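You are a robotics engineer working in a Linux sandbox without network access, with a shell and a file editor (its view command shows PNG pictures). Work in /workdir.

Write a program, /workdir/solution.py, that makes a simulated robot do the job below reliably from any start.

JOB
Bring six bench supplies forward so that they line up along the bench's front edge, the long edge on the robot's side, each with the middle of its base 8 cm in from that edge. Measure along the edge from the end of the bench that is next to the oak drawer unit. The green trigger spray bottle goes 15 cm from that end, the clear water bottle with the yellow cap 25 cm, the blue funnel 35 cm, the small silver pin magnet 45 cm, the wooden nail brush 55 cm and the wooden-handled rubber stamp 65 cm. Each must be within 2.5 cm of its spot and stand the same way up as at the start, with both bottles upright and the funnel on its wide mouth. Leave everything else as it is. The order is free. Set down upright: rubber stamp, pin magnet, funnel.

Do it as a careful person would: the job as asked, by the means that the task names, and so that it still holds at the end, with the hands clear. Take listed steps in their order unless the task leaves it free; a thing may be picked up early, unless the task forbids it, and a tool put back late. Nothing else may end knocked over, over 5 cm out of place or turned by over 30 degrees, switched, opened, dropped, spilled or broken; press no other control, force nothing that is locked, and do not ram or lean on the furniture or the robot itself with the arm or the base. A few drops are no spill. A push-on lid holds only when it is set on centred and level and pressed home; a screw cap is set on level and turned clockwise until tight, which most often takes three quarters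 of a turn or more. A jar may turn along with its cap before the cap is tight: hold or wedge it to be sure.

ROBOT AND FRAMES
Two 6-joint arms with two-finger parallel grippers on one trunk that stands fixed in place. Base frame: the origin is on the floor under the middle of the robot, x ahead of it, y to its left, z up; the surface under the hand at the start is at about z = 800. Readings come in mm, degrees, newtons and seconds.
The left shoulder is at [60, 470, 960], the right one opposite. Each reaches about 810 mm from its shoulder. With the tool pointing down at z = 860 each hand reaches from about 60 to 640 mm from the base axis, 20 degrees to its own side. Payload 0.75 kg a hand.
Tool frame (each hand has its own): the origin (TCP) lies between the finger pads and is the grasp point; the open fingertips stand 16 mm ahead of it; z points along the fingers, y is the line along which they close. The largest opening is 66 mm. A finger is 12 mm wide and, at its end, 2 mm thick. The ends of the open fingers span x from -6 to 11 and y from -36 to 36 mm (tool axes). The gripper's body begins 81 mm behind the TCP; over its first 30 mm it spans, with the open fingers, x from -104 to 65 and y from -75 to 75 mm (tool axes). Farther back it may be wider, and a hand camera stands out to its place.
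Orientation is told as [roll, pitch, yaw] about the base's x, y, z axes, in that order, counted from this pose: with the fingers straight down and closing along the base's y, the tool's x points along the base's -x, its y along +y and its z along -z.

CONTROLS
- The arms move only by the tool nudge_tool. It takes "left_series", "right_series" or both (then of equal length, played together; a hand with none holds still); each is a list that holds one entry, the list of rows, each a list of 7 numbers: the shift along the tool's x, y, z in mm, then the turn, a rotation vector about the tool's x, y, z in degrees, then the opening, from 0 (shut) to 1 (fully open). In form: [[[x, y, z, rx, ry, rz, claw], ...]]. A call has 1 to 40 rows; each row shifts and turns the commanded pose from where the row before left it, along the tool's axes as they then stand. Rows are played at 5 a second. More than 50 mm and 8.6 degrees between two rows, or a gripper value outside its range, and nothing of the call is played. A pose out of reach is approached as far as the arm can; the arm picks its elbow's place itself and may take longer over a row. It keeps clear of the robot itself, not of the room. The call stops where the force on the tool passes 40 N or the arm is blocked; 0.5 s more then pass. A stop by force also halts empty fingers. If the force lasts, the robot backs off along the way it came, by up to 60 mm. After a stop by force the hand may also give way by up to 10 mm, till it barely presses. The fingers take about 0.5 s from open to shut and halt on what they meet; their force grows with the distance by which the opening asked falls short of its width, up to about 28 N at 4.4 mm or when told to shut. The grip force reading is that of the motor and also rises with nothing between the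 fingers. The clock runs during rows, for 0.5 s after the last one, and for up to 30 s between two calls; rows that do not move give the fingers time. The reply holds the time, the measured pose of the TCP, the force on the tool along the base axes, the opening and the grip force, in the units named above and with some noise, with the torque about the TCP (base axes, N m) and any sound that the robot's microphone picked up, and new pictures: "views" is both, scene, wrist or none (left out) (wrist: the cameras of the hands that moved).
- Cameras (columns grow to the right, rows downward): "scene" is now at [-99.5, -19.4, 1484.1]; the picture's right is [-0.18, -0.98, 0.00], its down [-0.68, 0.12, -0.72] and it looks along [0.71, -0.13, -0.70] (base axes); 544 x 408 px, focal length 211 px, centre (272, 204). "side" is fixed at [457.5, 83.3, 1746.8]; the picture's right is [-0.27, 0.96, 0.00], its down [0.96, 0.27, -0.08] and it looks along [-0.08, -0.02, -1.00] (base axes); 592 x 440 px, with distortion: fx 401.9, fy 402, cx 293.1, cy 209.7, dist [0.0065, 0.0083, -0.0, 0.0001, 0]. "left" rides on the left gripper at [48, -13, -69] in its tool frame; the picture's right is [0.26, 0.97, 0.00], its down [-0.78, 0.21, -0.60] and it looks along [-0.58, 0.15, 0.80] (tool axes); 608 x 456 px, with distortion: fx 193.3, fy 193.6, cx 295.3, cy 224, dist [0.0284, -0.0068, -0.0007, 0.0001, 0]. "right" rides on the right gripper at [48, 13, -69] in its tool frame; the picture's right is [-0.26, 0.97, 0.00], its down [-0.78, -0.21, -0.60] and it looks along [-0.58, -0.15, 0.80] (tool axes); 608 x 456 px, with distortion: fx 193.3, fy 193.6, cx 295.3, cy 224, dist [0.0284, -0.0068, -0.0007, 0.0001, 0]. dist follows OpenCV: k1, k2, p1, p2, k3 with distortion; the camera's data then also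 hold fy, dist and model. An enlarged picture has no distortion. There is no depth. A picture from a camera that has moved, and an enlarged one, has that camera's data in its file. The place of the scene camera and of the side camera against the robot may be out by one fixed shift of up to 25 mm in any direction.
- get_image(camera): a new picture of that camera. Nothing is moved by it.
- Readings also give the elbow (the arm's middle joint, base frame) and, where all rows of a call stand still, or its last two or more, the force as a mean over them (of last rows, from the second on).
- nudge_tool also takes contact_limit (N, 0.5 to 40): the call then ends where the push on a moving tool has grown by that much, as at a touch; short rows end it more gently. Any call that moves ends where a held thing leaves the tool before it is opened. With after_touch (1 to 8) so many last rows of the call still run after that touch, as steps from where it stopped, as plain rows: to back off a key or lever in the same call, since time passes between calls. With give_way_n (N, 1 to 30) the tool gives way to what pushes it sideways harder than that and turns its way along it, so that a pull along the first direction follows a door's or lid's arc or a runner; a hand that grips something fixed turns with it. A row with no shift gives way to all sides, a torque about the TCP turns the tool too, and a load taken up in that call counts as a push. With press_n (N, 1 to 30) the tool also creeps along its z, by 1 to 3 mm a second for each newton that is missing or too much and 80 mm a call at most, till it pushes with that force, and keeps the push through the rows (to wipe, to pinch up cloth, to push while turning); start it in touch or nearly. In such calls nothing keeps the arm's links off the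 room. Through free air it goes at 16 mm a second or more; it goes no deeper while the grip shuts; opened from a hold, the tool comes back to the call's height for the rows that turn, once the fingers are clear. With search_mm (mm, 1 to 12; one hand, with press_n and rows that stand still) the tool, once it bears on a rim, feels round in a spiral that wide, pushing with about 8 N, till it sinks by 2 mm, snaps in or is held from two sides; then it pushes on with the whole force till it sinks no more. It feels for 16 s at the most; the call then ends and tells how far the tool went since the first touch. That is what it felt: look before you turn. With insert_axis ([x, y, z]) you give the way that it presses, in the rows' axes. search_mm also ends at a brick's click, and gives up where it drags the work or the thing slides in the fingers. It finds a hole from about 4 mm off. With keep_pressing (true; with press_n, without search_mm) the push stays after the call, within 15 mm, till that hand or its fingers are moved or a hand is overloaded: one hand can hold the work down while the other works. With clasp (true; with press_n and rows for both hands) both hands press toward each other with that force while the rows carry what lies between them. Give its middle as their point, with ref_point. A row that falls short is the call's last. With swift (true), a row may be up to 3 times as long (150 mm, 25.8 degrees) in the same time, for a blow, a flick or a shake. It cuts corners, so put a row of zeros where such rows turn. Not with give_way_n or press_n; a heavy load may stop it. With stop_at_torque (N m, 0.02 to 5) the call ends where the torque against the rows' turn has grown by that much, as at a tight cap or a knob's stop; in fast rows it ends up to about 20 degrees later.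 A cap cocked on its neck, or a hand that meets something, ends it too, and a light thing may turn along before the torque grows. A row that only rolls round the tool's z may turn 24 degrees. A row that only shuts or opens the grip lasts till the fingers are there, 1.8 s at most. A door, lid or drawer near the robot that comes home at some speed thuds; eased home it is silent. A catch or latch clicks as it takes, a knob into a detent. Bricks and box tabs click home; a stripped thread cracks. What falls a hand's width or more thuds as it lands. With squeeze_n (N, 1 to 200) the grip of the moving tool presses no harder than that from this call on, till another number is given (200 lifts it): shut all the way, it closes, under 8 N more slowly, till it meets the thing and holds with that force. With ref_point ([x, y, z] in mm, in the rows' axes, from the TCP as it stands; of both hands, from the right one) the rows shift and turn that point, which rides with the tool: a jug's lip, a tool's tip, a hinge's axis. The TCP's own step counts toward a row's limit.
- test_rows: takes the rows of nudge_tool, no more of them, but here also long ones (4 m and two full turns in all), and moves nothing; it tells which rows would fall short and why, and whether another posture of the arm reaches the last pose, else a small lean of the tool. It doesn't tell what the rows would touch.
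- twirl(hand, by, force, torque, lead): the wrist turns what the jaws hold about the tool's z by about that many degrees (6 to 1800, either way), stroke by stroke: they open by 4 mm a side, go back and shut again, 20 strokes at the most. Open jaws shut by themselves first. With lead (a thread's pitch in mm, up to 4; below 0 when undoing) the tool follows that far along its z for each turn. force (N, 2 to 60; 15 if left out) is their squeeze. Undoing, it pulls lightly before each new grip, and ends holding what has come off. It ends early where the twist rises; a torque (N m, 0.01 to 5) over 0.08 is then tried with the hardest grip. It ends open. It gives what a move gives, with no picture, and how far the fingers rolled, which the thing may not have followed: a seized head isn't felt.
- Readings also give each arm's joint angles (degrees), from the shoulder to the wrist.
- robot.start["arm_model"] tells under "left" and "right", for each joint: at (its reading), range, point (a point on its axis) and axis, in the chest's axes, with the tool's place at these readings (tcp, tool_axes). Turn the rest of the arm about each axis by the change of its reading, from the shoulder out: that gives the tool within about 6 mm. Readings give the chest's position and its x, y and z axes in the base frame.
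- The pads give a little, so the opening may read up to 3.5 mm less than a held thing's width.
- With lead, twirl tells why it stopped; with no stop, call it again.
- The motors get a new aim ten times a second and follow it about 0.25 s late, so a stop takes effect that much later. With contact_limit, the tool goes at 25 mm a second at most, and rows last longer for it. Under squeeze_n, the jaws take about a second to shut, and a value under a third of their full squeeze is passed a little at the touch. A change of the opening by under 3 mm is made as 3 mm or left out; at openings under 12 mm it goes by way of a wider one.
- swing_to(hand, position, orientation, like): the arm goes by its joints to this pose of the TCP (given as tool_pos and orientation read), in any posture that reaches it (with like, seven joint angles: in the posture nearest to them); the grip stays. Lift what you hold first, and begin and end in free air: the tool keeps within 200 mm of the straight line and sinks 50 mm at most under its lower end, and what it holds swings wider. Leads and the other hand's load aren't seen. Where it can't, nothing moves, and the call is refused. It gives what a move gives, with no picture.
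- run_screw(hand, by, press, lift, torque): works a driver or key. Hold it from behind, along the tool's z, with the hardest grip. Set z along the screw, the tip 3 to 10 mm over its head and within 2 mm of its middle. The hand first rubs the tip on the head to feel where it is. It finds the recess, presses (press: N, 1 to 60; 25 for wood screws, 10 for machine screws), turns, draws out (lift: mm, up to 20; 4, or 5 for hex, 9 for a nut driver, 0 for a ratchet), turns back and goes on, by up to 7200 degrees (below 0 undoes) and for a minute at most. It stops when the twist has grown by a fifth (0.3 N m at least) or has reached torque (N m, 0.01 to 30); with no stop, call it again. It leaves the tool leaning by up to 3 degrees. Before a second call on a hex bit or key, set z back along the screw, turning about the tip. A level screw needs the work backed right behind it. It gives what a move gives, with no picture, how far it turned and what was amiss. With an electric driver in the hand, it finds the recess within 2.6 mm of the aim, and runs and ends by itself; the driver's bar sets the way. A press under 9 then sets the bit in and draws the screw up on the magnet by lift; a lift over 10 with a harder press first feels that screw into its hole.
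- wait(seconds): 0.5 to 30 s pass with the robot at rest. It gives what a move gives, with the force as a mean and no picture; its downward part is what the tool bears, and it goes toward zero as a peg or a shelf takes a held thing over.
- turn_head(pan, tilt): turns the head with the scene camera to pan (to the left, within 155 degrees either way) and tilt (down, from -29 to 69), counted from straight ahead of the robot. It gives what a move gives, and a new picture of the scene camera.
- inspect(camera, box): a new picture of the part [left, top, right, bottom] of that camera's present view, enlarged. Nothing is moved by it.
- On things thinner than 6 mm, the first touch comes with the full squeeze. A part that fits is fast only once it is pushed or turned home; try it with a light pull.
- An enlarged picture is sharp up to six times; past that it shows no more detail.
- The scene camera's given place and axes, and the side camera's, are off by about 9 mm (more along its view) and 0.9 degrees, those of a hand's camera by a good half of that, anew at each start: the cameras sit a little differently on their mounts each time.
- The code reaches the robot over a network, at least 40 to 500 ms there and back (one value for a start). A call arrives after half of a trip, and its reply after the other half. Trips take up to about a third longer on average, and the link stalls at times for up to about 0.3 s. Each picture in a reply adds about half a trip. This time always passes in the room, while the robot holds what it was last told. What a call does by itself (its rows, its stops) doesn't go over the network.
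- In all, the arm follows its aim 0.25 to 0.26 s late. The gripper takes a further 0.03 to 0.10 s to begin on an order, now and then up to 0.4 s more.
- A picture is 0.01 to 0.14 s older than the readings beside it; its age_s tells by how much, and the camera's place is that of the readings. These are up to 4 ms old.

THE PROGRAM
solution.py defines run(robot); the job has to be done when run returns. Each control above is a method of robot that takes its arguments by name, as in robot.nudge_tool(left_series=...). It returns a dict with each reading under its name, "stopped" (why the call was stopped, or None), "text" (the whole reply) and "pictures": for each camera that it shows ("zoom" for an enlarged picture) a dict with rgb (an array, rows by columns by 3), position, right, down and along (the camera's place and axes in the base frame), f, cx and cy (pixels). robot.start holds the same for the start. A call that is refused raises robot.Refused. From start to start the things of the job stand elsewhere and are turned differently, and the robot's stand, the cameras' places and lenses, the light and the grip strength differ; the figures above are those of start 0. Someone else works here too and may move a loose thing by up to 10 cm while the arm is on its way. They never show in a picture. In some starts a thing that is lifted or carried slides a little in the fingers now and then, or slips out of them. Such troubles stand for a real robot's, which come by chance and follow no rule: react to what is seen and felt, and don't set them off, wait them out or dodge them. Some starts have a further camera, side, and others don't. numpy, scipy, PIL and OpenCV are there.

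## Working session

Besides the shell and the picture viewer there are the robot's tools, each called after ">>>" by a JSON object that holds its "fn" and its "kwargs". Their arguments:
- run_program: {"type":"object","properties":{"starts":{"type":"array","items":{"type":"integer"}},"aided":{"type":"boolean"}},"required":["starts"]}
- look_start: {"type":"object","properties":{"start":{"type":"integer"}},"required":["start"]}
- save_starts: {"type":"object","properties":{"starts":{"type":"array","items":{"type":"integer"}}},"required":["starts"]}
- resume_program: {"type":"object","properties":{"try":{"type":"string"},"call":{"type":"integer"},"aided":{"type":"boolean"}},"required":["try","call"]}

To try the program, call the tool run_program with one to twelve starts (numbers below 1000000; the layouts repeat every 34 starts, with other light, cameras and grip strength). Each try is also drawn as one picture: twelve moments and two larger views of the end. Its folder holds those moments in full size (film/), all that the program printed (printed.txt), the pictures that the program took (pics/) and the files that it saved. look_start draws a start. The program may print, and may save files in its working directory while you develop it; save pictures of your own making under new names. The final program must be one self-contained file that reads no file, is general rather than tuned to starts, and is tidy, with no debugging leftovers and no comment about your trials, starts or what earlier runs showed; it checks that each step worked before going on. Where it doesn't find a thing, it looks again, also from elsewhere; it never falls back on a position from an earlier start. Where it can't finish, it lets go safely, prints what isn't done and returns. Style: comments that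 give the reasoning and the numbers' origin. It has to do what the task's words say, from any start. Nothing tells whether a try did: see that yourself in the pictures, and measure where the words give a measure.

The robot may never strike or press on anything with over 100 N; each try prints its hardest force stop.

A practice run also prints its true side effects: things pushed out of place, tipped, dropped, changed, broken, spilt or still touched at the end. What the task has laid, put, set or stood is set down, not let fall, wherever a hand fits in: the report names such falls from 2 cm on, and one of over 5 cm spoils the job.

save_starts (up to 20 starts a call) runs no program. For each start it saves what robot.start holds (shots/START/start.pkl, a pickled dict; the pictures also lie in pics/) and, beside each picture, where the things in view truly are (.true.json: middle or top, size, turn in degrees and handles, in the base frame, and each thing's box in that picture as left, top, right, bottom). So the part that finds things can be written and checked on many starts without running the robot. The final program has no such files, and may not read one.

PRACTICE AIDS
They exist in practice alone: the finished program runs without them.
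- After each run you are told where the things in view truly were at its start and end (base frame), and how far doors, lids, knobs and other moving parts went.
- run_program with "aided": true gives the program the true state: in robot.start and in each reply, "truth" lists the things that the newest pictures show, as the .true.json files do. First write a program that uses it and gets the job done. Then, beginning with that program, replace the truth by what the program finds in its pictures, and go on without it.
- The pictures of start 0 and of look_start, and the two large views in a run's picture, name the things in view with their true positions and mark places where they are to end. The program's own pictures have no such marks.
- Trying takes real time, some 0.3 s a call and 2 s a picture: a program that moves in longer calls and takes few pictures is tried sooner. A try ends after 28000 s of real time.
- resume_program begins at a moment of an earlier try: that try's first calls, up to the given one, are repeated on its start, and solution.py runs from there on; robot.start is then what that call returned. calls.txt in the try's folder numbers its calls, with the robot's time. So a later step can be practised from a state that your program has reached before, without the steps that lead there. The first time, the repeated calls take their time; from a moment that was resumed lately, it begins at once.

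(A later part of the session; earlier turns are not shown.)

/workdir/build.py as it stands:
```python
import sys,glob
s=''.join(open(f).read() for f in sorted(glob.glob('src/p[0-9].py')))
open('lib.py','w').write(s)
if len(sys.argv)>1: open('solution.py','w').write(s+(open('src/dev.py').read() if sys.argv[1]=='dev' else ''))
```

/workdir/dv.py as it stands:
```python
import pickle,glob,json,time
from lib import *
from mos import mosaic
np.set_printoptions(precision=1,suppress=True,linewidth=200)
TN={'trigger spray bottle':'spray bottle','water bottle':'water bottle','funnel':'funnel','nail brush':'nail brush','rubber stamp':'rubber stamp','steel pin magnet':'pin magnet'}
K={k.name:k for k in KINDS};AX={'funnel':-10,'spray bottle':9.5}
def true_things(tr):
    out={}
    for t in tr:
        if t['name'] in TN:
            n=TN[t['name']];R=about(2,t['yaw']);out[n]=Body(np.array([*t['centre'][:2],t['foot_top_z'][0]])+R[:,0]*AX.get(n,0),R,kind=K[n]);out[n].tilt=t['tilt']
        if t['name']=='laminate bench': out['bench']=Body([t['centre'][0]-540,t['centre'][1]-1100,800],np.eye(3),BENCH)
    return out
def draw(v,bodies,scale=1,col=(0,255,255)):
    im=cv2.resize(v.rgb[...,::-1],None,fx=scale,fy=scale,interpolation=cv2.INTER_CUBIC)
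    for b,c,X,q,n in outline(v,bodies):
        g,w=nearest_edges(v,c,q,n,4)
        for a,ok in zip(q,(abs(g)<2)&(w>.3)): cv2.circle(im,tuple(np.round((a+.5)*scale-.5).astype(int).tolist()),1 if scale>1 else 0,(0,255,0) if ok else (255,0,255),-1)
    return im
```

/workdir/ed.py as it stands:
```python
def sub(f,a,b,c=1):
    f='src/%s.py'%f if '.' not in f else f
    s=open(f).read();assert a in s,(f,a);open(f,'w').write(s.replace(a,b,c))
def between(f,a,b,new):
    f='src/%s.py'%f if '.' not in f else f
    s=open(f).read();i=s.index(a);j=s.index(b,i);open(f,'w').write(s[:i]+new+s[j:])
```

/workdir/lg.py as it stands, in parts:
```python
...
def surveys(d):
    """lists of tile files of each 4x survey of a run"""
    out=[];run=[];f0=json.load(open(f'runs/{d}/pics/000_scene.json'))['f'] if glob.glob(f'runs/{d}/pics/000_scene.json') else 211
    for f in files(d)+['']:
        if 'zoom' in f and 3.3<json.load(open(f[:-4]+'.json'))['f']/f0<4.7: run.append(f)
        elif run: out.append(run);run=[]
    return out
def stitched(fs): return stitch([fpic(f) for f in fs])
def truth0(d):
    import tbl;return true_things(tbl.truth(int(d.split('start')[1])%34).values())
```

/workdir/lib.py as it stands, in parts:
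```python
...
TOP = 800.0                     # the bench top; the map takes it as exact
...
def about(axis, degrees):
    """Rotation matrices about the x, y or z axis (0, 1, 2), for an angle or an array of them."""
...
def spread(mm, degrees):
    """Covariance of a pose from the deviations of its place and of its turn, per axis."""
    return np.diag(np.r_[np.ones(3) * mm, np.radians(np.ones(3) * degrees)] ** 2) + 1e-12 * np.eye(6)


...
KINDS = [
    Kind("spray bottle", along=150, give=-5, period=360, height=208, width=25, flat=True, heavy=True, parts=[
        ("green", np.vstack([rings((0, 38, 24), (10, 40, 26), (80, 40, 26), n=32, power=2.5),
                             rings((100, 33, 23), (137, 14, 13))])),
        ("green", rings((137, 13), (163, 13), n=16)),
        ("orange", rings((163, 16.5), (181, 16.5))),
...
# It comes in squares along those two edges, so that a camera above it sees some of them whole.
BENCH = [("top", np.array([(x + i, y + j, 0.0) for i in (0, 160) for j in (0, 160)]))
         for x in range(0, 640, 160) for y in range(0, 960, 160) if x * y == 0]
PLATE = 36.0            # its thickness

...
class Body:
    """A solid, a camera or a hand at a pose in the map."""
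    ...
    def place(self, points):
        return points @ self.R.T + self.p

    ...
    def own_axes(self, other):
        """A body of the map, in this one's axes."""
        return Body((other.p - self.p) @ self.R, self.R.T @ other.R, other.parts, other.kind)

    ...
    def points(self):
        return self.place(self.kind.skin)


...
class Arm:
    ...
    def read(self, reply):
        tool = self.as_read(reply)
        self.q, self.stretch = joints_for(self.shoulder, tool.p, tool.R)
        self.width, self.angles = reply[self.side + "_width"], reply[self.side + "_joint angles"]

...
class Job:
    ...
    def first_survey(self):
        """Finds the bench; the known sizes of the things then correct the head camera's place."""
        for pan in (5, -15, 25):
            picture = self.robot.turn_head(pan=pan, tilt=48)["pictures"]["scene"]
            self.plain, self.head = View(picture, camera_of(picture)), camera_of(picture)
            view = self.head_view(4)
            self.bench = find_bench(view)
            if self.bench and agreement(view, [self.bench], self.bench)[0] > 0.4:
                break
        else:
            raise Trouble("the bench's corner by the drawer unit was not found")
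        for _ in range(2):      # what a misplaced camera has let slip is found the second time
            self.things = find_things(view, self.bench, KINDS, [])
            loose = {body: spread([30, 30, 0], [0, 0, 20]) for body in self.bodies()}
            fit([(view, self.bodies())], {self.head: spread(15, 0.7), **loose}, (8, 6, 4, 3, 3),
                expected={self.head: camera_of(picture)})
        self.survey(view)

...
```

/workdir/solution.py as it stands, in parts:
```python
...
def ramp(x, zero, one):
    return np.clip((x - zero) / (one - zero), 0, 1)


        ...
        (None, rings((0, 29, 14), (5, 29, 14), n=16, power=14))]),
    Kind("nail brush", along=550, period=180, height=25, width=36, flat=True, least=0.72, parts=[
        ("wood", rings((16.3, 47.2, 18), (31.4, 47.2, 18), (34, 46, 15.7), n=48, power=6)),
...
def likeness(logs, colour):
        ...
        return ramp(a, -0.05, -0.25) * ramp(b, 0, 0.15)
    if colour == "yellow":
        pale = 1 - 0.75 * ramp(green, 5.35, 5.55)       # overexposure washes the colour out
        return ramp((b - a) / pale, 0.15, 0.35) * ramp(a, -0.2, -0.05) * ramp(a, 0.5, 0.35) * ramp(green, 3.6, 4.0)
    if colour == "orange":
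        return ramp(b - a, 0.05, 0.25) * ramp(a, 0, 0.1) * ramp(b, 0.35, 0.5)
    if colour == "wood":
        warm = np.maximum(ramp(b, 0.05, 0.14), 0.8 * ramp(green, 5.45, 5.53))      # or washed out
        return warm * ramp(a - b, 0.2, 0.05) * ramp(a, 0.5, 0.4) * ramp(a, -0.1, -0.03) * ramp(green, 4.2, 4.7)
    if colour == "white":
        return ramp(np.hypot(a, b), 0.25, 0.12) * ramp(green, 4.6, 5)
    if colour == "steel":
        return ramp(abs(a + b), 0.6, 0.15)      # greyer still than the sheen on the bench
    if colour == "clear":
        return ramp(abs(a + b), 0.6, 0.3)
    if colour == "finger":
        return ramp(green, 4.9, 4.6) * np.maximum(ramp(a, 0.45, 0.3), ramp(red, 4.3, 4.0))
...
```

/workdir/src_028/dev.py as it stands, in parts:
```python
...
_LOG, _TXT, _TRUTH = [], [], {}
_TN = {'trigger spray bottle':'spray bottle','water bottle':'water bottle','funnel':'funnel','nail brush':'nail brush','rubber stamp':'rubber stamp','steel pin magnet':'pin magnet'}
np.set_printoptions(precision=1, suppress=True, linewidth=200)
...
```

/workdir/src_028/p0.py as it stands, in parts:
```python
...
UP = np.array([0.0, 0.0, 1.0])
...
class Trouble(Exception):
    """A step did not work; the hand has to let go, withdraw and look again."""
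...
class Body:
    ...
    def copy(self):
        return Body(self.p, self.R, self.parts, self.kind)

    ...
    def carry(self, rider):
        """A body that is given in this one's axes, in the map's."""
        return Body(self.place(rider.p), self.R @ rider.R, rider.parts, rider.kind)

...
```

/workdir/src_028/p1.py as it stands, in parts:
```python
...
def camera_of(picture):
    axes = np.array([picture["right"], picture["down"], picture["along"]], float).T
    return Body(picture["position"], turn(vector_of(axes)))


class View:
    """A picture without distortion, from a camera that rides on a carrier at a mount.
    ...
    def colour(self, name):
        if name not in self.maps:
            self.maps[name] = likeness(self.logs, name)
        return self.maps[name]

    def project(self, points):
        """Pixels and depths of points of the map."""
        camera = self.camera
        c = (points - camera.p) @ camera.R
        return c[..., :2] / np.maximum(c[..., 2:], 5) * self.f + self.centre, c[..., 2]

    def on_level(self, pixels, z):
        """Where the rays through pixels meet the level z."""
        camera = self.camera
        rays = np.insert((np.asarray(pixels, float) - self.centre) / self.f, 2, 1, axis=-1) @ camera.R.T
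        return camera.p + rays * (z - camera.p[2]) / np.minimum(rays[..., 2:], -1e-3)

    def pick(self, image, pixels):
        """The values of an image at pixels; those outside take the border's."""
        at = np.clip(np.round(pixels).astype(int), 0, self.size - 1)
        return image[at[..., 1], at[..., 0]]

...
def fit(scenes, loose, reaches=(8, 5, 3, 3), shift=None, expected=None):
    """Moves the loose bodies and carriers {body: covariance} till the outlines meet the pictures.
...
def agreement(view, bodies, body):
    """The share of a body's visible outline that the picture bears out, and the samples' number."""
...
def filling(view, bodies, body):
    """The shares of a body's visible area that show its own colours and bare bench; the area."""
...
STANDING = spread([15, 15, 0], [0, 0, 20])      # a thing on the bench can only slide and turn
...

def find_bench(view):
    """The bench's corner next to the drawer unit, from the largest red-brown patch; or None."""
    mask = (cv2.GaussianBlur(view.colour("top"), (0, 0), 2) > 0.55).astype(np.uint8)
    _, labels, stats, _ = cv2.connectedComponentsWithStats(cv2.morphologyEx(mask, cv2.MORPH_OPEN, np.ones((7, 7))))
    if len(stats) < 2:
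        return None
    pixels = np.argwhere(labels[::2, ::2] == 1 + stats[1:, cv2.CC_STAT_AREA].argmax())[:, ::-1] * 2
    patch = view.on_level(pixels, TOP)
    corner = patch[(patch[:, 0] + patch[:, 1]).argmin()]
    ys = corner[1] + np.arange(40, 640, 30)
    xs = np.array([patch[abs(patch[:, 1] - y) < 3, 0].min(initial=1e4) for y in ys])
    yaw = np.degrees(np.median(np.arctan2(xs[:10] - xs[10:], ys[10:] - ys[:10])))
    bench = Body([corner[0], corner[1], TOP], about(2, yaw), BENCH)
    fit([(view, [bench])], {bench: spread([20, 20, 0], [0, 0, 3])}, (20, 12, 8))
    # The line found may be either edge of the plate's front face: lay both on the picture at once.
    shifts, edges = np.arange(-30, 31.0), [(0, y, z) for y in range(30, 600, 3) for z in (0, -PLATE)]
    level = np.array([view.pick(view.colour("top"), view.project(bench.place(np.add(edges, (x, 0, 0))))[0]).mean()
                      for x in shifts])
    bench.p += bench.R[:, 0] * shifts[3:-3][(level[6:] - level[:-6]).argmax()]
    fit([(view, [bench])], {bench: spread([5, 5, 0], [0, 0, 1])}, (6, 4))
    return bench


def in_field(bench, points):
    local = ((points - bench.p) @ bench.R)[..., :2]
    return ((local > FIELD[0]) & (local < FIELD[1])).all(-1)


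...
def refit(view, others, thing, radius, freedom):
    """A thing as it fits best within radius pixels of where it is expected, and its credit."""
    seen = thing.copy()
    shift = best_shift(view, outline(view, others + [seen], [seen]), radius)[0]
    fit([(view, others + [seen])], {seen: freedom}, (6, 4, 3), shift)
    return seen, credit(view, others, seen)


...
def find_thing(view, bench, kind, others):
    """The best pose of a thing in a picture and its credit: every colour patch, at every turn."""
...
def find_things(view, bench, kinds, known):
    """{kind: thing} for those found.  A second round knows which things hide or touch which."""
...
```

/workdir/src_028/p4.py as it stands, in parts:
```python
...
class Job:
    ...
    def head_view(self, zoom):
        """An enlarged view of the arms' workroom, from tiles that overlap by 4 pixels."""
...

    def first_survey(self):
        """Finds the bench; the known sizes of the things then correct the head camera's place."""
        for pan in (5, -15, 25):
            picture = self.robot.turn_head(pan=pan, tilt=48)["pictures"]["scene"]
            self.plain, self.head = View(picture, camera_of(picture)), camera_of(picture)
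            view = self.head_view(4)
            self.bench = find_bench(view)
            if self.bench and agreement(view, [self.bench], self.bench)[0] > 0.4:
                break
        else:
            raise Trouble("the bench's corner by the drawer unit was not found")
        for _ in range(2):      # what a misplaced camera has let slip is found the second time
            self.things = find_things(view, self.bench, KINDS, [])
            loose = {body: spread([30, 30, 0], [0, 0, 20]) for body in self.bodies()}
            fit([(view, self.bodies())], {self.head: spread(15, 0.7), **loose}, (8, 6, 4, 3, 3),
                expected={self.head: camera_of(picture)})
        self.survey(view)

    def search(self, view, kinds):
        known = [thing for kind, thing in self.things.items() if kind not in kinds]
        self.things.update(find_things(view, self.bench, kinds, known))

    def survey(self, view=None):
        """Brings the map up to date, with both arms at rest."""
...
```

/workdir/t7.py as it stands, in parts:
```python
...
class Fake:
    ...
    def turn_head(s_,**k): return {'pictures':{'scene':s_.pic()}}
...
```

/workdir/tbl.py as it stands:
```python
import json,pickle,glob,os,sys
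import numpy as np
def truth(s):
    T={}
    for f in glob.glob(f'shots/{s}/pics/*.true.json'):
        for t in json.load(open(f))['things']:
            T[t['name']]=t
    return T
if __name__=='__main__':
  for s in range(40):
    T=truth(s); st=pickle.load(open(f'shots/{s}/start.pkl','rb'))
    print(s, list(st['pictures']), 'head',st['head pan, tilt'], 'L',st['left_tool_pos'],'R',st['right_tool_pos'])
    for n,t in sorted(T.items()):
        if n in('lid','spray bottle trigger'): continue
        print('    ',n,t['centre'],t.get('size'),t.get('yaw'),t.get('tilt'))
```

View /workdir/v/a.png

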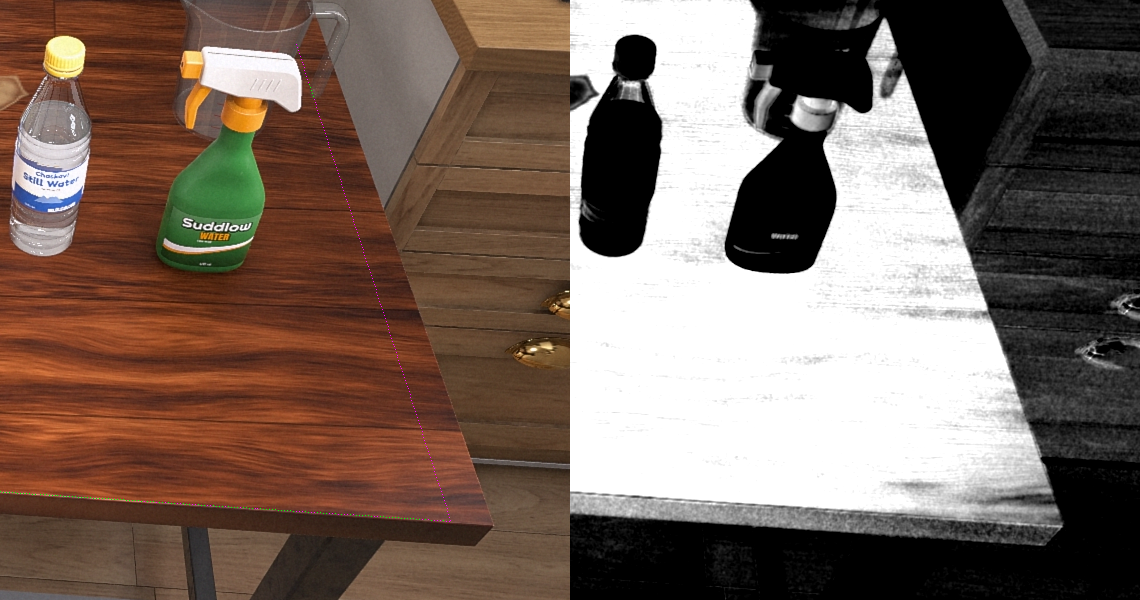

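```bash
cd /workdir && cat > ch12.py <<'E'
from ed import *
s=open('src/p1.py').read()
a=s.index('def find_bench(view):');b=s.index('def in_field(')
s=s[:a]+'''def rim(points, axis, levels):
    """The least coordinate on one axis of those points that lie at each level of the other."""
    return np.array([points[abs(points[:, 1 - axis] - level) < 3, axis].min(initial=1e4) for level in levels])


def snap_edge(view, bench, axis, edge):
    """Shifts the bench along one of its axes to where its colour begins most clearly on an edge."""
    shifts, way = np.arange(-45, 46.0), bench.R[:, axis]
    pixels = view.project(bench.place(np.array(edge)) + shifts[:, None, None] * way)[0]
    level = view.pick(view.colour("top"), pixels).mean(1)
    bench.p += way * shifts[3:-3][(level[6:] - level[:-6]).argmax()]


def find_bench(view):
    """The bench's corner next to the drawer unit, from the largest red-brown patch; or None."""
    mask = (cv2.GaussianBlur(view.colour("top"), (0, 0), 2) > 0.55).astype(np.uint8)
    _, labels, stats, _ = cv2.connectedComponentsWithStats(cv2.morphologyEx(mask, cv2.MORPH_OPEN, np.ones((7, 7))))
    if len(stats) < 2:
        return None
    pixels = np.argwhere(labels[::2, ::2] == 1 + stats[1:, cv2.CC_STAT_AREA].argmax())[:, ::-1] * 2
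    patch = view.on_level(pixels, TOP)
    # Sheen and grain fray the patch, so each edge is laid through the middle of many points of its rim.
    near, steps = patch[(patch[:, 0] + patch[:, 1]).argmin()], np.arange(40, 640, 30)
    front = rim(patch - near, 0, steps)
    R = about(2, np.degrees(np.median(np.arctan2(front[:10] - front[10:], steps[10:] - steps[:10]))))
    corner = [np.median(rim((patch - near) @ R, axis, steps[:count])) for axis, count in ((0, 20), (1, 12))]
    bench = Body(near + R[:, :2] @ corner, R, BENCH)
    fit([(view, [bench])], {bench: spread([20, 20, 0], [0, 0, 3])}, (20, 12, 8))
    # The line found may be either edge of the plate's front face: lay both on the picture at once.
    snap_edge(view, bench, 0, [(0, y, z) for y in range(30, 600, 3) for z in (0, -PLATE)])
    snap_edge(view, bench, 1, [(x, 0, 0) for x in range(30, 400, 3)])
    fit([(view, [bench])], {bench: spread([5, 5, 0], [0, 0, 1])}, (6, 4))
    return bench


def edges_agree(view, bench):
    """Whether the picture bears out both the front edge and the end, each on its own."""
    edges = [Body(bench.p, bench.R, squares) for squares in (FRONT_SQUARES, END_SQUARES)]
    return min(agreement(view, [edge], edge)[0] for edge in edges) > 0.3


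'''+s[b:]
open('src/p1.py','w').write(s)
sub('p0','''BENCH = [("top", np.array([(x + i, y + j, 0.0) for i in (0, 160) for j in (0, 160)]))
         for x in range(0, 640, 160) for y in range(0, 960, 160) if x * y == 0]
''','''SQUARE = np.array([(x, y, 0.0) for x in (0, 160) for y in (0, 160)])
FRONT_SQUARES = [("top", SQUARE + (0, y, 0)) for y in range(160, 960, 160)]
END_SQUARES = [("top", SQUARE + (x, 0, 0)) for x in range(160, 640, 160)]
BENCH = [("top", SQUARE)] + FRONT_SQUARES + END_SQUARES
''')
sub('p4','agreement(view, [self.bench], self.bench)[0] > 0.4','edges_agree(view, self.bench)')
E
python3 ch12.py && python3 build.py && cat > t36.py <<'E'
# first survey offline on the saved tiles of runs, optionally with colour casts
from lg import *
import lib,os
def cast(rgb,rg,s):
    g=np.exp(rg.normal(0,s,3)+rg.normal(0,2*s));gam=np.exp(rg.normal(0,s))
    return (255*np.clip(rgb/255*g,0,1)**gam).astype(np.uint8),np.r_[np.log(g),np.log(gam)]
def one(d,s,seed,full):
    p=stitched(surveys(d)[0]);c=0
    if s: p['rgb'],c=cast(p['rgb'],np.random.default_rng(seed),s)
    head=camera_of(p);v=View(p,head);T=truth0(d)
    b=find_bench(v)
    if b is None: return d,'NO BENCH',c
    ag=[agreement(v,[e],e)[0] for e in (Body(b.p,b.R,q) for q in (FRONT_SQUARES,END_SQUARES))]
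    if not full: return d,b.p[:2]-T['bench'].p[:2],round(b.yaw,1),np.round(ag,2).tolist(),c
    for _ in range(2):
        th=find_things(v,b,KINDS,[]);B=[b]+list(th.values())
        fit([(v,B)],{head:spread(15,.7),**{x:spread([30,30,0],[0,0,20]) for x in B}},(8,6,4,3,3),expected={head:camera_of(p)})
    ag+=[agreement(v,[e],e)[0] for e in (Body(b.p,b.R,q) for q in (FRONT_SQUARES,END_SQUARES))]
    E={k.name[:5]:(b.own_axes(t).p[:2]-T['bench'].own_axes(T[k.name]).p[:2]) for k,t in th.items()}
    return d,len(E),max(np.linalg.norm(e) for e in E.values()).round(1),np.median(list(E.values()),0),np.round(ag,2).tolist(),c
if __name__=='__main__':
    D=[d[5:] for d in sorted(glob.glob('runs/01[89]_*')+glob.glob('runs/02[5-9]_*')+glob.glob('runs/03*'))]
    k,n=int(sys.argv[1]),int(sys.argv[2]);s=float(sys.argv[3])
    for i,d in list(enumerate(D))[k::n]: print(*one(d,s,i+int(os.environ.get('SEED',0)),len(sys.argv)>4),flush=True)
E
(timeout 570 python3 t36.py 0 2 0 f > o1.txt 2>&1 & timeout 570 python3 t36.py 1 2 0 f > o2.txt 2>&1; wait); sort o1.txt o2.txt | sed 's/_start/ /; s/  */ /g' | cut -c1-70
```

```text
018 1025 6 1.8 [-0.1 1.2] [0.94, 0.93, 0.89, 0.94] 0
018 1026 6 2.1 [-0.9 -0.1] [0.89, 0.95, 0.85, 0.96] 0
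018 1033 6 2.2 [1. 0.9] [0.89, 0.92, 0.88, 0.95] 0
018 1035 6 4.8 [-2.8 -0.5] [0.91, 0.95, 0.91, 0.95] 0
018 1037 6 3.8 [-1.4 0.2] [0.74, 0.91, 0.73, 0.95] 0
018 1048 6 2.3 [0.5 1.2] [0.93, 0.82, 0.83, 0.96] 0
019 2045 6 2.6 [1.1 1.1] [0.67, 0.93, 0.68, 0.93] 0
019 2046 6 3.3 [-2.1 0.3] [0.86, 0.96, 0.9, 0.95] 0
019 2053 6 3.1 [-1.8 -1. ] [0.91, 0.95, 0.91, 0.95] 0
019 2055 6 2.6 [-1.5 -0.1] [0.97, 0.95, 0.97, 0.94] 0
019 2057 6 3.4 [-2.4 -1.1] [0.9, 0.95, 0.93, 0.95] 0
019 2068 6 1.1 [-0.2 0.4] [0.83, 0.94, 0.96, 0.94] 0
019 2071 6 2.2 [-0.8 -0.1] [0.75, 0.96, 0.78, 0.96] 0
025 3065 6 4.4 [-1.1 0.4] [0.87, 0.85, 0.87, 0.96] 0
025 3066 6 2.8 [-1.5 -0.2] [0.79, 0.96, 0.8, 0.96] 0
025 3073 6 1.5 [-0.9 0.6] [0.61, 0.97, 0.79, 0.96] 0
025 3082 6 1.6 [-1. 0.] [0.98, 0.85, 0.97, 0.96] 0
025 3084 6 4.4 [-1.3 0.2] [0.7, 0.96, 0.74, 0.95] 0
025 3085 6 2.8 [0.7 1.6] [0.8, 0.96, 0.81, 0.96] 0
025 3086 6 3.3 [-1.2 -0.8] [0.85, 0.96, 0.84, 0.97] 0
026 3075 6 5.4 [-3. -0.6] [0.89, 0.95, 0.89, 0.96] 0
026 3077 6 3.5 [-2.5 -0.5] [0.91, 0.96, 0.94, 0.96] 0
026 3087 6 2.8 [-2. -0.5] [0.93, 0.92, 0.94, 0.97] 0
026 3088 6 3.0 [-2. -0.8] [0.9, 0.92, 0.9, 0.95] 0
026 3089 6 1.0 [ 0.1 -0.5] [0.88, 0.96, 0.89, 0.97] 0
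026 3090 5 6.0 [-3. -1.5] [0.94, 0.94, 0.95, 0.94] 0
026 3091 6 1.1 [ 0.2 -0.4] [0.79, 0.75, 0.91, 0.95] 0
026 3092 6 1.3 [0.4 0.1] [0.87, 0.97, 0.87, 0.97] 0
026 3093 6 2.4 [0.3 1.3] [0.92, 0.84, 0.91, 0.85] 0
027 4086 6 1.2 [-0.7 0.5] [0.93, 0.96, 0.88, 0.95] 0
027 4093 6 2.2 [-1.2 0.5] [0.74, 0.95, 0.8, 0.95] 0
027 4095 6 4.5 [-2.8 -0.7] [0.77, 0.95, 0.84, 0.95] 0
027 4097 6 3.3 [-2.5 -0.7] [0.72, 0.97, 0.8, 0.97] 0
027 4101 6 1.6 [0. 1.2] [0.19, 0.97, 0.82, 0.96] 0
027 4108 6 2.4 [0.6 1.2] [0.75, 0.96, 0.75, 0.95] 0
027 4111 6 3.3 [-0.9 1. ] [0.76, 0.96, 0.77, 0.96] 0
027 4129 6 3.9 [-2.3 -0.3] [0.96, 0.96, 0.93, 0.96] 0
028 5100 5 2.2 [-1.6 0.3] [0.9, 0.92, 0.92, 0.93] 0
028 5101 6 2.5 [-1.6 -0.2] [0.79, 0.94, 0.89, 0.95] 0
028 5102 6 2.5 [0.5 1.7] [0.78, 0.81, 0.8, 0.94] 0
028 5103 6 1.8 [1. 1.2] [0.81, 0.74, 0.8, 0.95] 0
028 5104 6 3.3 [-2.3 0.3] [0.57, 0.87, 0.93, 0.86] 0
028 5107 6 2.1 [-0.6 -0.2] [0.8, 0.8, 0.8, 0.8] 0
028 5108 6 1.7 [0.8 1.2] [0.93, 0.95, 0.92, 0.96] 0
028 5109 6 1.0 [-0.6 0.1] [0.91, 0.96, 0.92, 0.94] 0
028 5110 6 1.3 [-0.7 -0. ] [0.83, 0.92, 0.92, 0.94] 0
028 5111 6 2.5 [-1. -0.2] [0.83, 0.95, 0.89, 0.96] 0
028 5112 6 4.8 [-1.5 -0.1] [0.38, 0.97, 0.92, 0.95] 0
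028 5130 5 2.3 [-1.2 -1.2] [0.75, 0.98, 0.86, 0.97] 0
```

```bash
cd /workdir && python3 - <<'E'
from lg import *
ims=[]
for d in ('027_start4101','028_start5112','028_start5104'):
    p=stitched(surveys(d)[0]);v=View(p,camera_of(p));b=find_bench(v)
    c=v.project(b.p)[0].astype(int);im=draw(v,[b]);m=cv2.cvtColor((v.colour('top')*255).astype(np.uint8),cv2.COLOR_GRAY2BGR)
    box=np.s_[c[1]-130:c[1]+40,max(c[0]-1150,0):max(c[0]-1150,0)+1200]
    ims+=[im[box],m[box]];print(d,b.yaw,im.shape,c)
w=min(i.shape[1] for i in ims)
cv2.imwrite('v/a.png',np.vstack([i[:,:w] for i in ims]))
E
```

```text
027_start4101 -0.3293059682182851 (1192, 1600, 3) [1216  580]
028_start5112 0.3787020456727552 (800, 1600, 3) [1164  628]
028_start5104 0.3615007770738534 (1192, 1600, 3) [1357  666]
```

View /workdir/v/a.png

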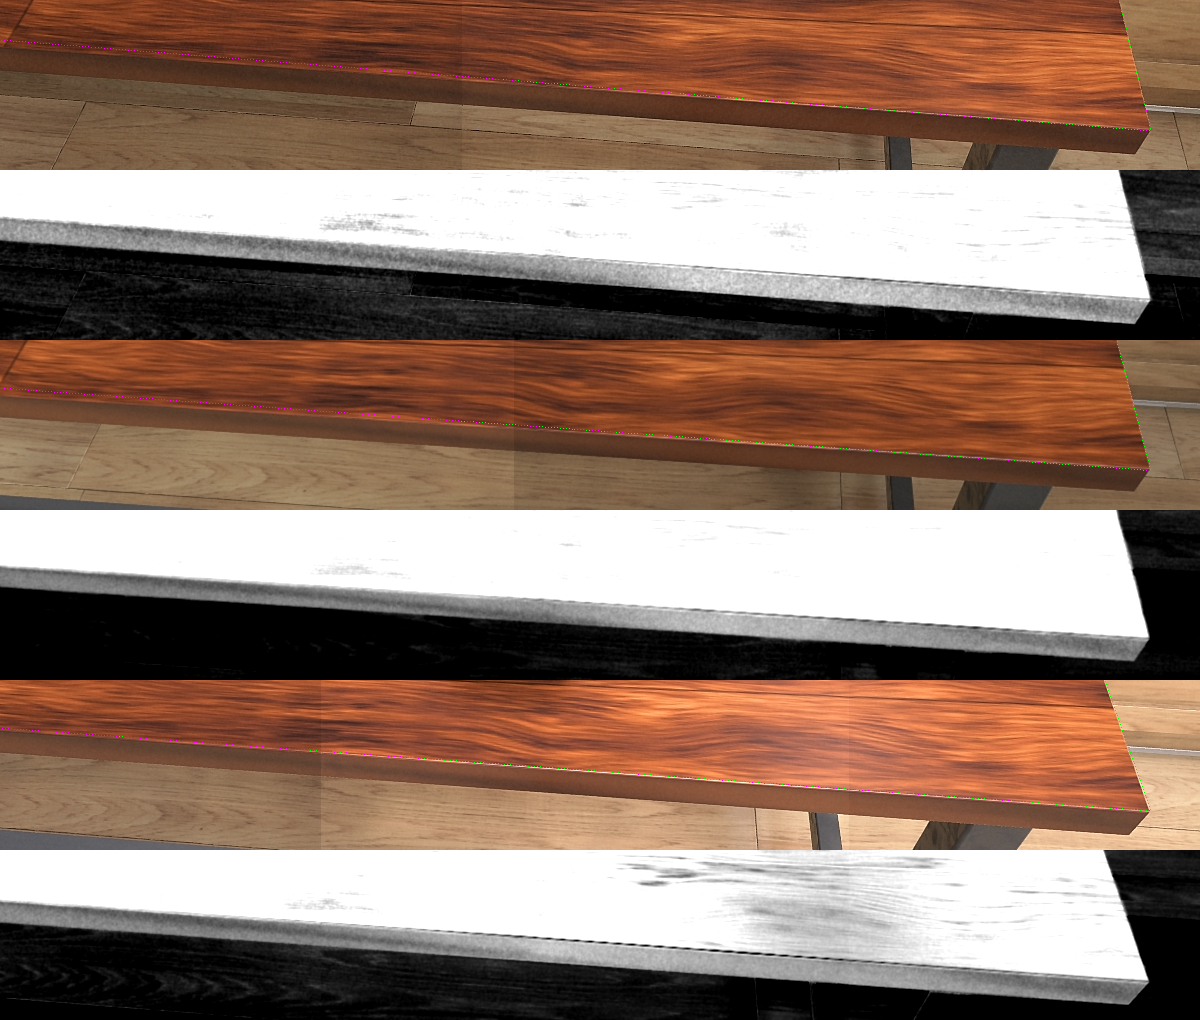

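```bash
cd /workdir && cat > ch13.py <<'E'
from ed import *
s=open('src/p4.py').read()
a=s.index('    def first_survey(self):');b=s.index('    def search(self')
s=s[:a]+'''    def first_survey(self):
        """Makes the map.  Every spot is measured from the bench's edges, so both have to be sure."""
        for pan in (5, -15, 25):
            picture = self.robot.turn_head(pan=pan, tilt=48)["pictures"]["scene"]
            self.plain, self.head = View(picture, camera_of(picture)), camera_of(picture)
            view = self.head_view(4)
            self.bench = find_bench(view)
            things = find_all(view, self.bench) if self.bench else {}
            if self.bench and edges_agree(view, self.bench):
                self.things = things
                return self.survey(view)
        raise Trouble("the bench's corner by the drawer unit was not found")

'''+s[b:]
open('src/p4.py','w').write(s)
s=open('src/p1.py').read().rstrip('\n')+'''


def find_all(view, bench):
    """Finds the things; their known sizes and the bench's square corner correct the camera's place."""
    told = {view.carrier: view.carrier.copy()}
    for _ in range(2):      # what a misplaced camera has let slip is found the second time
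        things = find_things(view, bench, KINDS, [])
        bodies = [bench, *things.values()]
        loose = {body: spread([30, 30, 0], [0, 0, 20]) for body in bodies}
        fit([(view, bodies)], {view.carrier: spread(15, 0.7), **loose}, (8, 6, 4, 3, 3), expected=told)
    return things
'''
open('src/p1.py','w').write(s)
sub('p1','for edge in edges) > 0.3','for edge in edges) > 0.35')
E
python3 ch13.py && python3 build.py && python3 - <<'E'
s=open('t36.py').read()
a=s.index("    for _ in range(2):\n        th=");b=s.index("    ag+=")
s=s[:a]+"    th=find_all(v,b)\n"+s[b:]
s=s.replace("np.round(ag,2).tolist(),c\nif","np.round(ag[2:],2).tolist(),np.round(c,2).tolist(),[k.name[:5] for k in KINDS if k not in th]\nif")
open('t36.py','w').write(s)
E
(timeout 570 python3 t36.py 0 2 0.04 f > o1.txt 2>&1 & timeout 570 python3 t36.py 1 2 0.04 f > o2.txt 2>&1; wait); cat o1.txt o2.txt | wc -l;  sort o1.txt o2.txt | sed 's/_start/ /; s/  */ /g; s/\[ /[/g' | awk '$3<6 || $4>5 || /\[0\.[0-5]/ && 0'; python3 - <<'E'
from lg import *
# real range of colour of the bench and of the brightest wall in start pictures
A=[]
for f in glob.glob('runs/0[123]*/pics/000_scene.png')+glob.glob('shots/*/pics/000_scene.png'):
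    im=cv2.imread(f)[...,::-1].astype(np.float32);l=np.log(im+10);a=l[...,0]-l[...,1];b=l[...,1]-l[...,2]
    m=(a>0.45);w=(abs(a)<.15)&(abs(b)<.2)&(im[...,1]>120)&(im[...,0]<250);w[150:]=0
    A.append([np.median(a[m]),np.median(b[m]),np.median(l[...,1][m]),np.median(a[w]),np.median(b[w]),np.median(l[...,1][w])])
A=np.array(A);np.set_printoptions(precision=3);print(len(A),A.mean(0),A.std(0),A.min(0),A.max(0),sep='\n')
E
```

```text
49
018 1035 1 16.1 [4.9 15.4] [0.8, 0.96] [0.04, -0.15, -0.03, -0.02] ['spray', 'water', 'funne', 'rubbe', 'nail ']
025 3065 3 2.8 [-0.9 2. ] [0.89, 0.97] [0.08, -0.12, 0.04, 0.05] ['water', 'rubbe', 'nail ']
025 3066 5 2.2 [-0.5 0.4] [0.69, 0.95] [-0.21, -0.27, -0.3, -0.01] ['water']
025 3086 5 3.9 [-1.7 -0.8] [0.84, 0.96] [-0.06, -0.01, -0.03, 0.03] ['nail ']
026 3075 6 6.0 [-3.3 -0.7] [0.9, 0.95] [0.01, 0.07, 0.08, 0.02] []
026 3087 5 2.9 [-2. -0.5] [0.93, 0.97] [-0.11, -0.1, -0.1, 0.06] ['nail ']
026 3090 4 6.2 [-2.5 -2.4] [0.95, 0.95] [-0.17, -0.18, -0.2, 0.0] ['water', 'rubbe']
028 5130 5 2.9 [-1.7 -1.5] [0.88, 0.97] [0.1, 0.17, 0.12, 0.01] ['rubbe']
125
[0.565 0.372 4.148 0.04  0.035 5.321]
[0.031 0.044 0.134 0.031 0.033 0.077]
[ 0.491  0.262  3.871 -0.045 -0.042  5.081]
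[0.647 0.46  4.489 0.122 0.093 5.438]
```

```bash
cd /workdir && cat > t37.py <<'E'
from t36 import *
D=[d[5:] for d in sorted(glob.glob('runs/01[89]_*')+glob.glob('runs/02[5-9]_*')+glob.glob('runs/03*'))]
k,n=int(sys.argv[1]),int(sys.argv[2]);s=float(sys.argv[3]);R=[]
for i,d in list(enumerate(D))[k::n]:
    p=stitched(surveys(d)[0]);c=0
    if s: p['rgb'],c=cast(p['rgb'],np.random.default_rng(i),s)
    v=View(p,camera_of(p));b=find_bench(v);th=find_all(v,b);T=truth0(d);row=[]
    # true things in this map
    tt={k_:b.carry(T['bench'].own_axes(T[k_.name])) for k_ in KINDS}
    for k_ in KINDS:
        o=[th.get(j,tt[j]) for j in KINDS if j is not k_]
        t,e=find_thing(v,b,k_,o);ok=t is not None and np.linalg.norm(t.p-tt[k_].p)<12
        # best look-alike, with the thing itself accounted for
        f,e2=find_thing(v,b,k_,o+[th.get(k_,tt[k_])])
        row+=[e if ok else -e,e2]
    print(d,*np.round(row,2),flush=True)
E
(timeout 570 python3 t37.py 0 2 0 > o1.txt 2>&1 & timeout 570 python3 t37.py 1 2 0 > o2.txt 2>&1; wait); cat o1.txt o2.txt > o3.txt; python3 - <<'E'
import numpy as np
L=[l.split() for l in open('/workdir/o3.txt')];A=np.array([l[1:] for l in L],float)
for j,n in enumerate('spray water funnel stamp brush magnet'.split()):
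    print(n,'true',np.sort(A[:,2*j])[:7],np.median(A[:,2*j]),'false',np.sort(A[:,2*j+1])[-5:],[L[i][0][9:] for i in np.argsort(A[:,2*j])[:3]])
E
```

```text
spray true [0.61 0.67 0.68 0.7  0.72 0.73 0.73] 0.83 false [0. 0. 0. 0. 0.] ['5104', '5100', '2045']
water true [-0.23  0.69  0.74  0.76  0.78  0.79  0.8 ] 0.86 false [0.2  0.21 0.23 0.23 0.26] ['5100', '5102', '3092']
funnel true [0.74 0.87 0.88 0.91 0.91 0.92 0.92] 0.95 false [0. 0. 0. 0. 0.] ['5100', '5102', '3075']
stamp true [-0.09 -0.    0.78  0.79  0.79  0.79  0.8 ] 0.84 false [0.36 0.37 0.37 0.39 0.46] ['5130', '3090', '5111']
brush true [0.86 0.86 0.87 0.87 0.88 0.89 0.89] 0.93 false [0.68 0.68 0.69 0.69 0.69] ['3075', '1035', '3087']
magnet true [0.73 0.8  0.8  0.81 0.81 0.82 0.82] 0.89 false [0.34 0.35 0.36 0.42 0.43] ['3092', '3088', '5104']
```

```bash
cd /workdir && (timeout 570 python3 t37.py 0 2 0.04 > o1.txt 2>&1 & timeout 570 python3 t37.py 1 2 0.04 > o2.txt 2>&1; wait); cat o1.txt o2.txt > o3.txt; python3 - <<'E'
import numpy as np
L=[l.split() for l in open('/workdir/o3.txt')];A=np.array([l[1:] for l in L],float)
for j,n in enumerate('spray water funnel stamp brush magnet'.split()):
    print(n,'true',np.sort(A[:,2*j])[:9],np.median(A[:,2*j]),'false',np.sort(A[:,2*j+1])[-5:],[L[i][0][9:] for i in np.argsort(A[:,2*j])[:6]])
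E
python3 - <<'E'
from t36 import *
D=[d[5:] for d in sorted(glob.glob('runs/01[89]_*')+glob.glob('runs/02[5-9]_*')+glob.glob('runs/03*'))]
ims=[]
for d in ('026_start3087','025_start3086'):
    p=stitched(surveys(d)[0]);p['rgb'],c=cast(p['rgb'],np.random.default_rng(D.index(d)),0.04)
    v=View(p,camera_of(p));b=find_bench(v);th=find_all(v,b);T=truth0(d);k=K['nail brush']
    t=b.carry(T['bench'].own_axes(T[k.name]));o=[x for x in th.values() if x.kind is not k]
    t,e=refit(v,o,t,8,STANDING);print(d,e,agreement(v,[t],t),filling(v,[t],t))
    f,e2=find_thing(v,b,k,o+[t]);print('false',e2,f and b.own_axes(f).p)
    for q in (t,f):
        c=v.project(q.p+UP*20)[0].astype(int);box=np.s_[max(c[1]-60,0):c[1]+60,max(c[0]-80,0):c[0]+80]
        ims.append(np.vstack([cv2.resize(draw(v,[q])[box],(320,240)),cv2.resize(cv2.cvtColor((v.colour('wood')*255).astype(np.uint8),cv2.COLOR_GRAY2BGR)[box],(320,240))]))
cv2.imwrite('v/a.png',np.hstack(ims))
E
```

```text
spray true [0.42 0.57 0.68 0.68 0.7  0.7  0.72 0.75 0.76] 0.81 false [0. 0. 0. 0. 0.] ['1035', '5104', '5100', '5107', '3087', '3082']
water true [-0.21  0.19  0.44  0.47  0.54  0.54  0.55  0.69  0.71] 0.84 false [0.21 0.21 0.23 0.24 0.26] ['1035', '3065', '3066', '3090', '4108', '3087']
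funnel true [-0.48  0.6   0.84  0.87  0.88  0.91  0.92  0.92  0.92] 0.94 false [0. 0. 0. 0. 0.] ['1035', '5100', '3065', '3066', '5102', '3089']
stamp true [-0.18 -0.17 -0.11 -0.    0.74  0.76  0.77  0.78  0.78] 0.83 false [0.3  0.31 0.33 0.36 0.37] ['5130', '3090', '1035', '3065', '3085', '4108']
brush true [-0.62 -0.55 -0.36  0.26  0.85  0.85  0.86  0.88  0.89] 0.92 false [0.68 0.68 0.68 0.69 0.69] ['3086', '3087', '1035', '3065', '3077', '3075']
magnet true [-0.81  0.73  0.79  0.8   0.8   0.8   0.82  0.83  0.83] 0.88 false [0.35 0.35 0.39 0.44 0.46] ['1035', '3092', '5104', '1048', '2068', '3088']
026_start3087 0.3684303500022027 (np.float64(0.5476335928751356), 167) (np.float64(0.4363839936004506), np.float64(0.004775022408323602), np.float64(6436.0))
false 0.5521224594337324 [540.4 639.3   0. ]
025_start3086 0.5376209317303685 (np.float64(0.7495175619996552), 154) (np.float64(0.4586446528991511), np.float64(0.001315800143993981), np.float64(5507.0))
false 0.617565835510543 [461.1 406.9   0. ]
```

View /workdir/v/a.png

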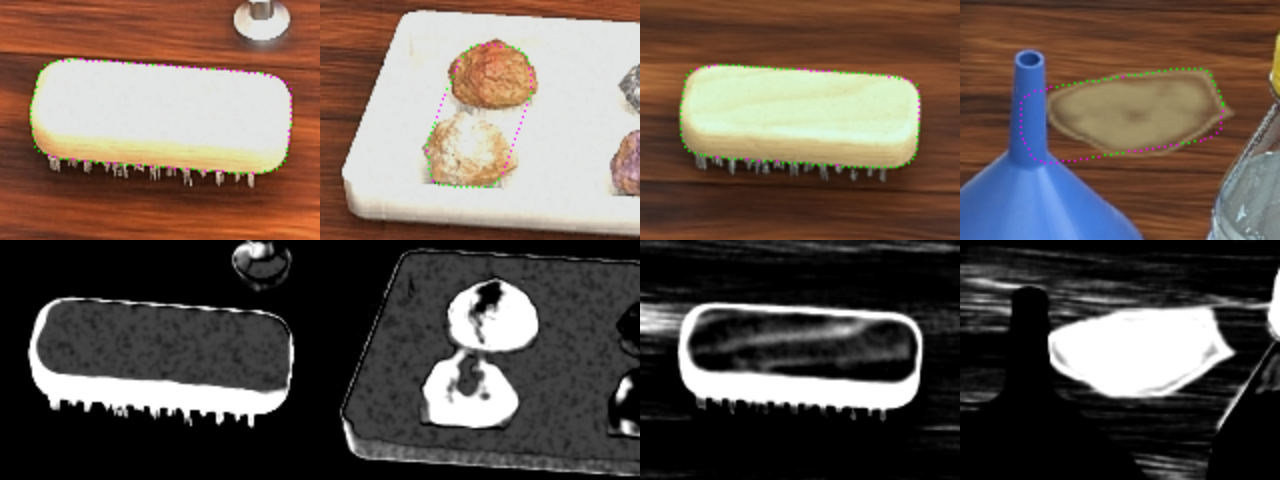

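```bash
cd /workdir && python3 - <<'E'
from t36 import *
import tbl
R=[]
for f in glob.glob('runs/0[123]*/pics/000_scene.png')+glob.glob('shots/*/pics/000_scene.png'):
    pass
D=[d[5:] for d in sorted(glob.glob('runs/01[89]_*')+glob.glob('runs/02[5-9]_*')+glob.glob('runs/03*'))]
for d in D:
    p=stitched(surveys(d)[0]);v=View(p,camera_of(p));b=find_bench(v);T=truth0(d)
    t=b.carry(T['bench'].own_axes(T['nail brush']));t,e=refit(v,[],t,30,STANDING)
    px=v.project(t.place(np.array([(x,y,34.) for x in range(-30,31,5) for y in (-6,0,6)])))[0]
    top=np.median(v.pick(v.rgb,px),0);g=cv2.GaussianBlur(v.rgb,(0,0),2).reshape(-1,3)
    R.append([*top,*np.percentile(g,99.9,axis=0),e*100,100*np.mean(v.pick(v.colour('wood'),px))])
R=np.array(R).astype(int);print(R[np.argsort(R[:,7])][:14]);print(R[np.argsort(R[:,3:6].max(1))][:6])
E
```

```text
[[238 233 209 238 234 230  92  66]
 [255 240 219 255 241 233  69  75]
 [255 255 250 254 254 254  92  79]
 [255 255 255 255 255 254  79  79]
 [255 255 254 255 255 255  95  79]
 [255 254 229 255 254 254  69  83]
 [251 247 219 251 249 253  80  85]
 [255 255 223 254 254 254  94  89]
 [235 244 206 236 252 255  92  92]
 [255 255 217 254 254 254  91  94]
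 [243 234 200 244 235 229  88  95]
 [255 254 206 255 255 255  84  96]
 [249 244 209 249 251 253  91  97]
 [249 248 209 250 253 252  93  99]]
[[205 191 147 206 198 191  93 100]
 [228 206 152 229 231 231  84 100]
 [238 233 209 238 234 230  92  66]
 [239 234 184 239 240 238  92 100]
 [241 223 166 241 242 240  85 100]
 [243 216 160 243 243 238  91 100]]
```

```bash
cd /workdir && python3 - <<'E'
from ed import *
sub('p1','ramp(a, 0.5, 0.4) * ramp(a, -0.1, -0.03)','ramp(a, 0.5, 0.4) * ramp(a, -0.13, -0.06)')
sub('p0','flat=True, least=0.72','flat=True, least=0.74')
E
python3 build.py final; (timeout 570 python3 t37.py 0 2 0 > o1.txt 2>&1 & timeout 570 python3 t37.py 1 2 0 > o2.txt 2>&1; wait); cat o1.txt o2.txt > o3.txt; python3 - <<'E'
import numpy as np
L=[l.split() for l in open('/workdir/o3.txt')];A=np.array([l[1:] for l in L],float)
for j,n in enumerate('spray water funnel stamp brush magnet'.split()):
    print(n,'true',np.sort(A[:,2*j])[:5],np.median(A[:,2*j]),'false',np.sort(A[:,2*j+1])[-3:])
E
awk 'length>120' solution.py
```

```text
spray true [0.61 0.67 0.68 0.7  0.72] 0.83 false [0. 0. 0.]
water true [-0.23  0.69  0.74  0.76  0.78] 0.86 false [0.23 0.23 0.26]
funnel true [0.74 0.87 0.88 0.91 0.91] 0.95 false [0. 0. 0.]
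stamp true [-0.04 -0.    0.78  0.79  0.79] 0.84 false [0.37 0.39 0.46]
brush true [0.86 0.86 0.87 0.87 0.88] 0.93 false [0.69 0.69 0.69]
magnet true [0.73 0.8  0.8  0.81 0.81] 0.89 false [0.36 0.42 0.43]
```

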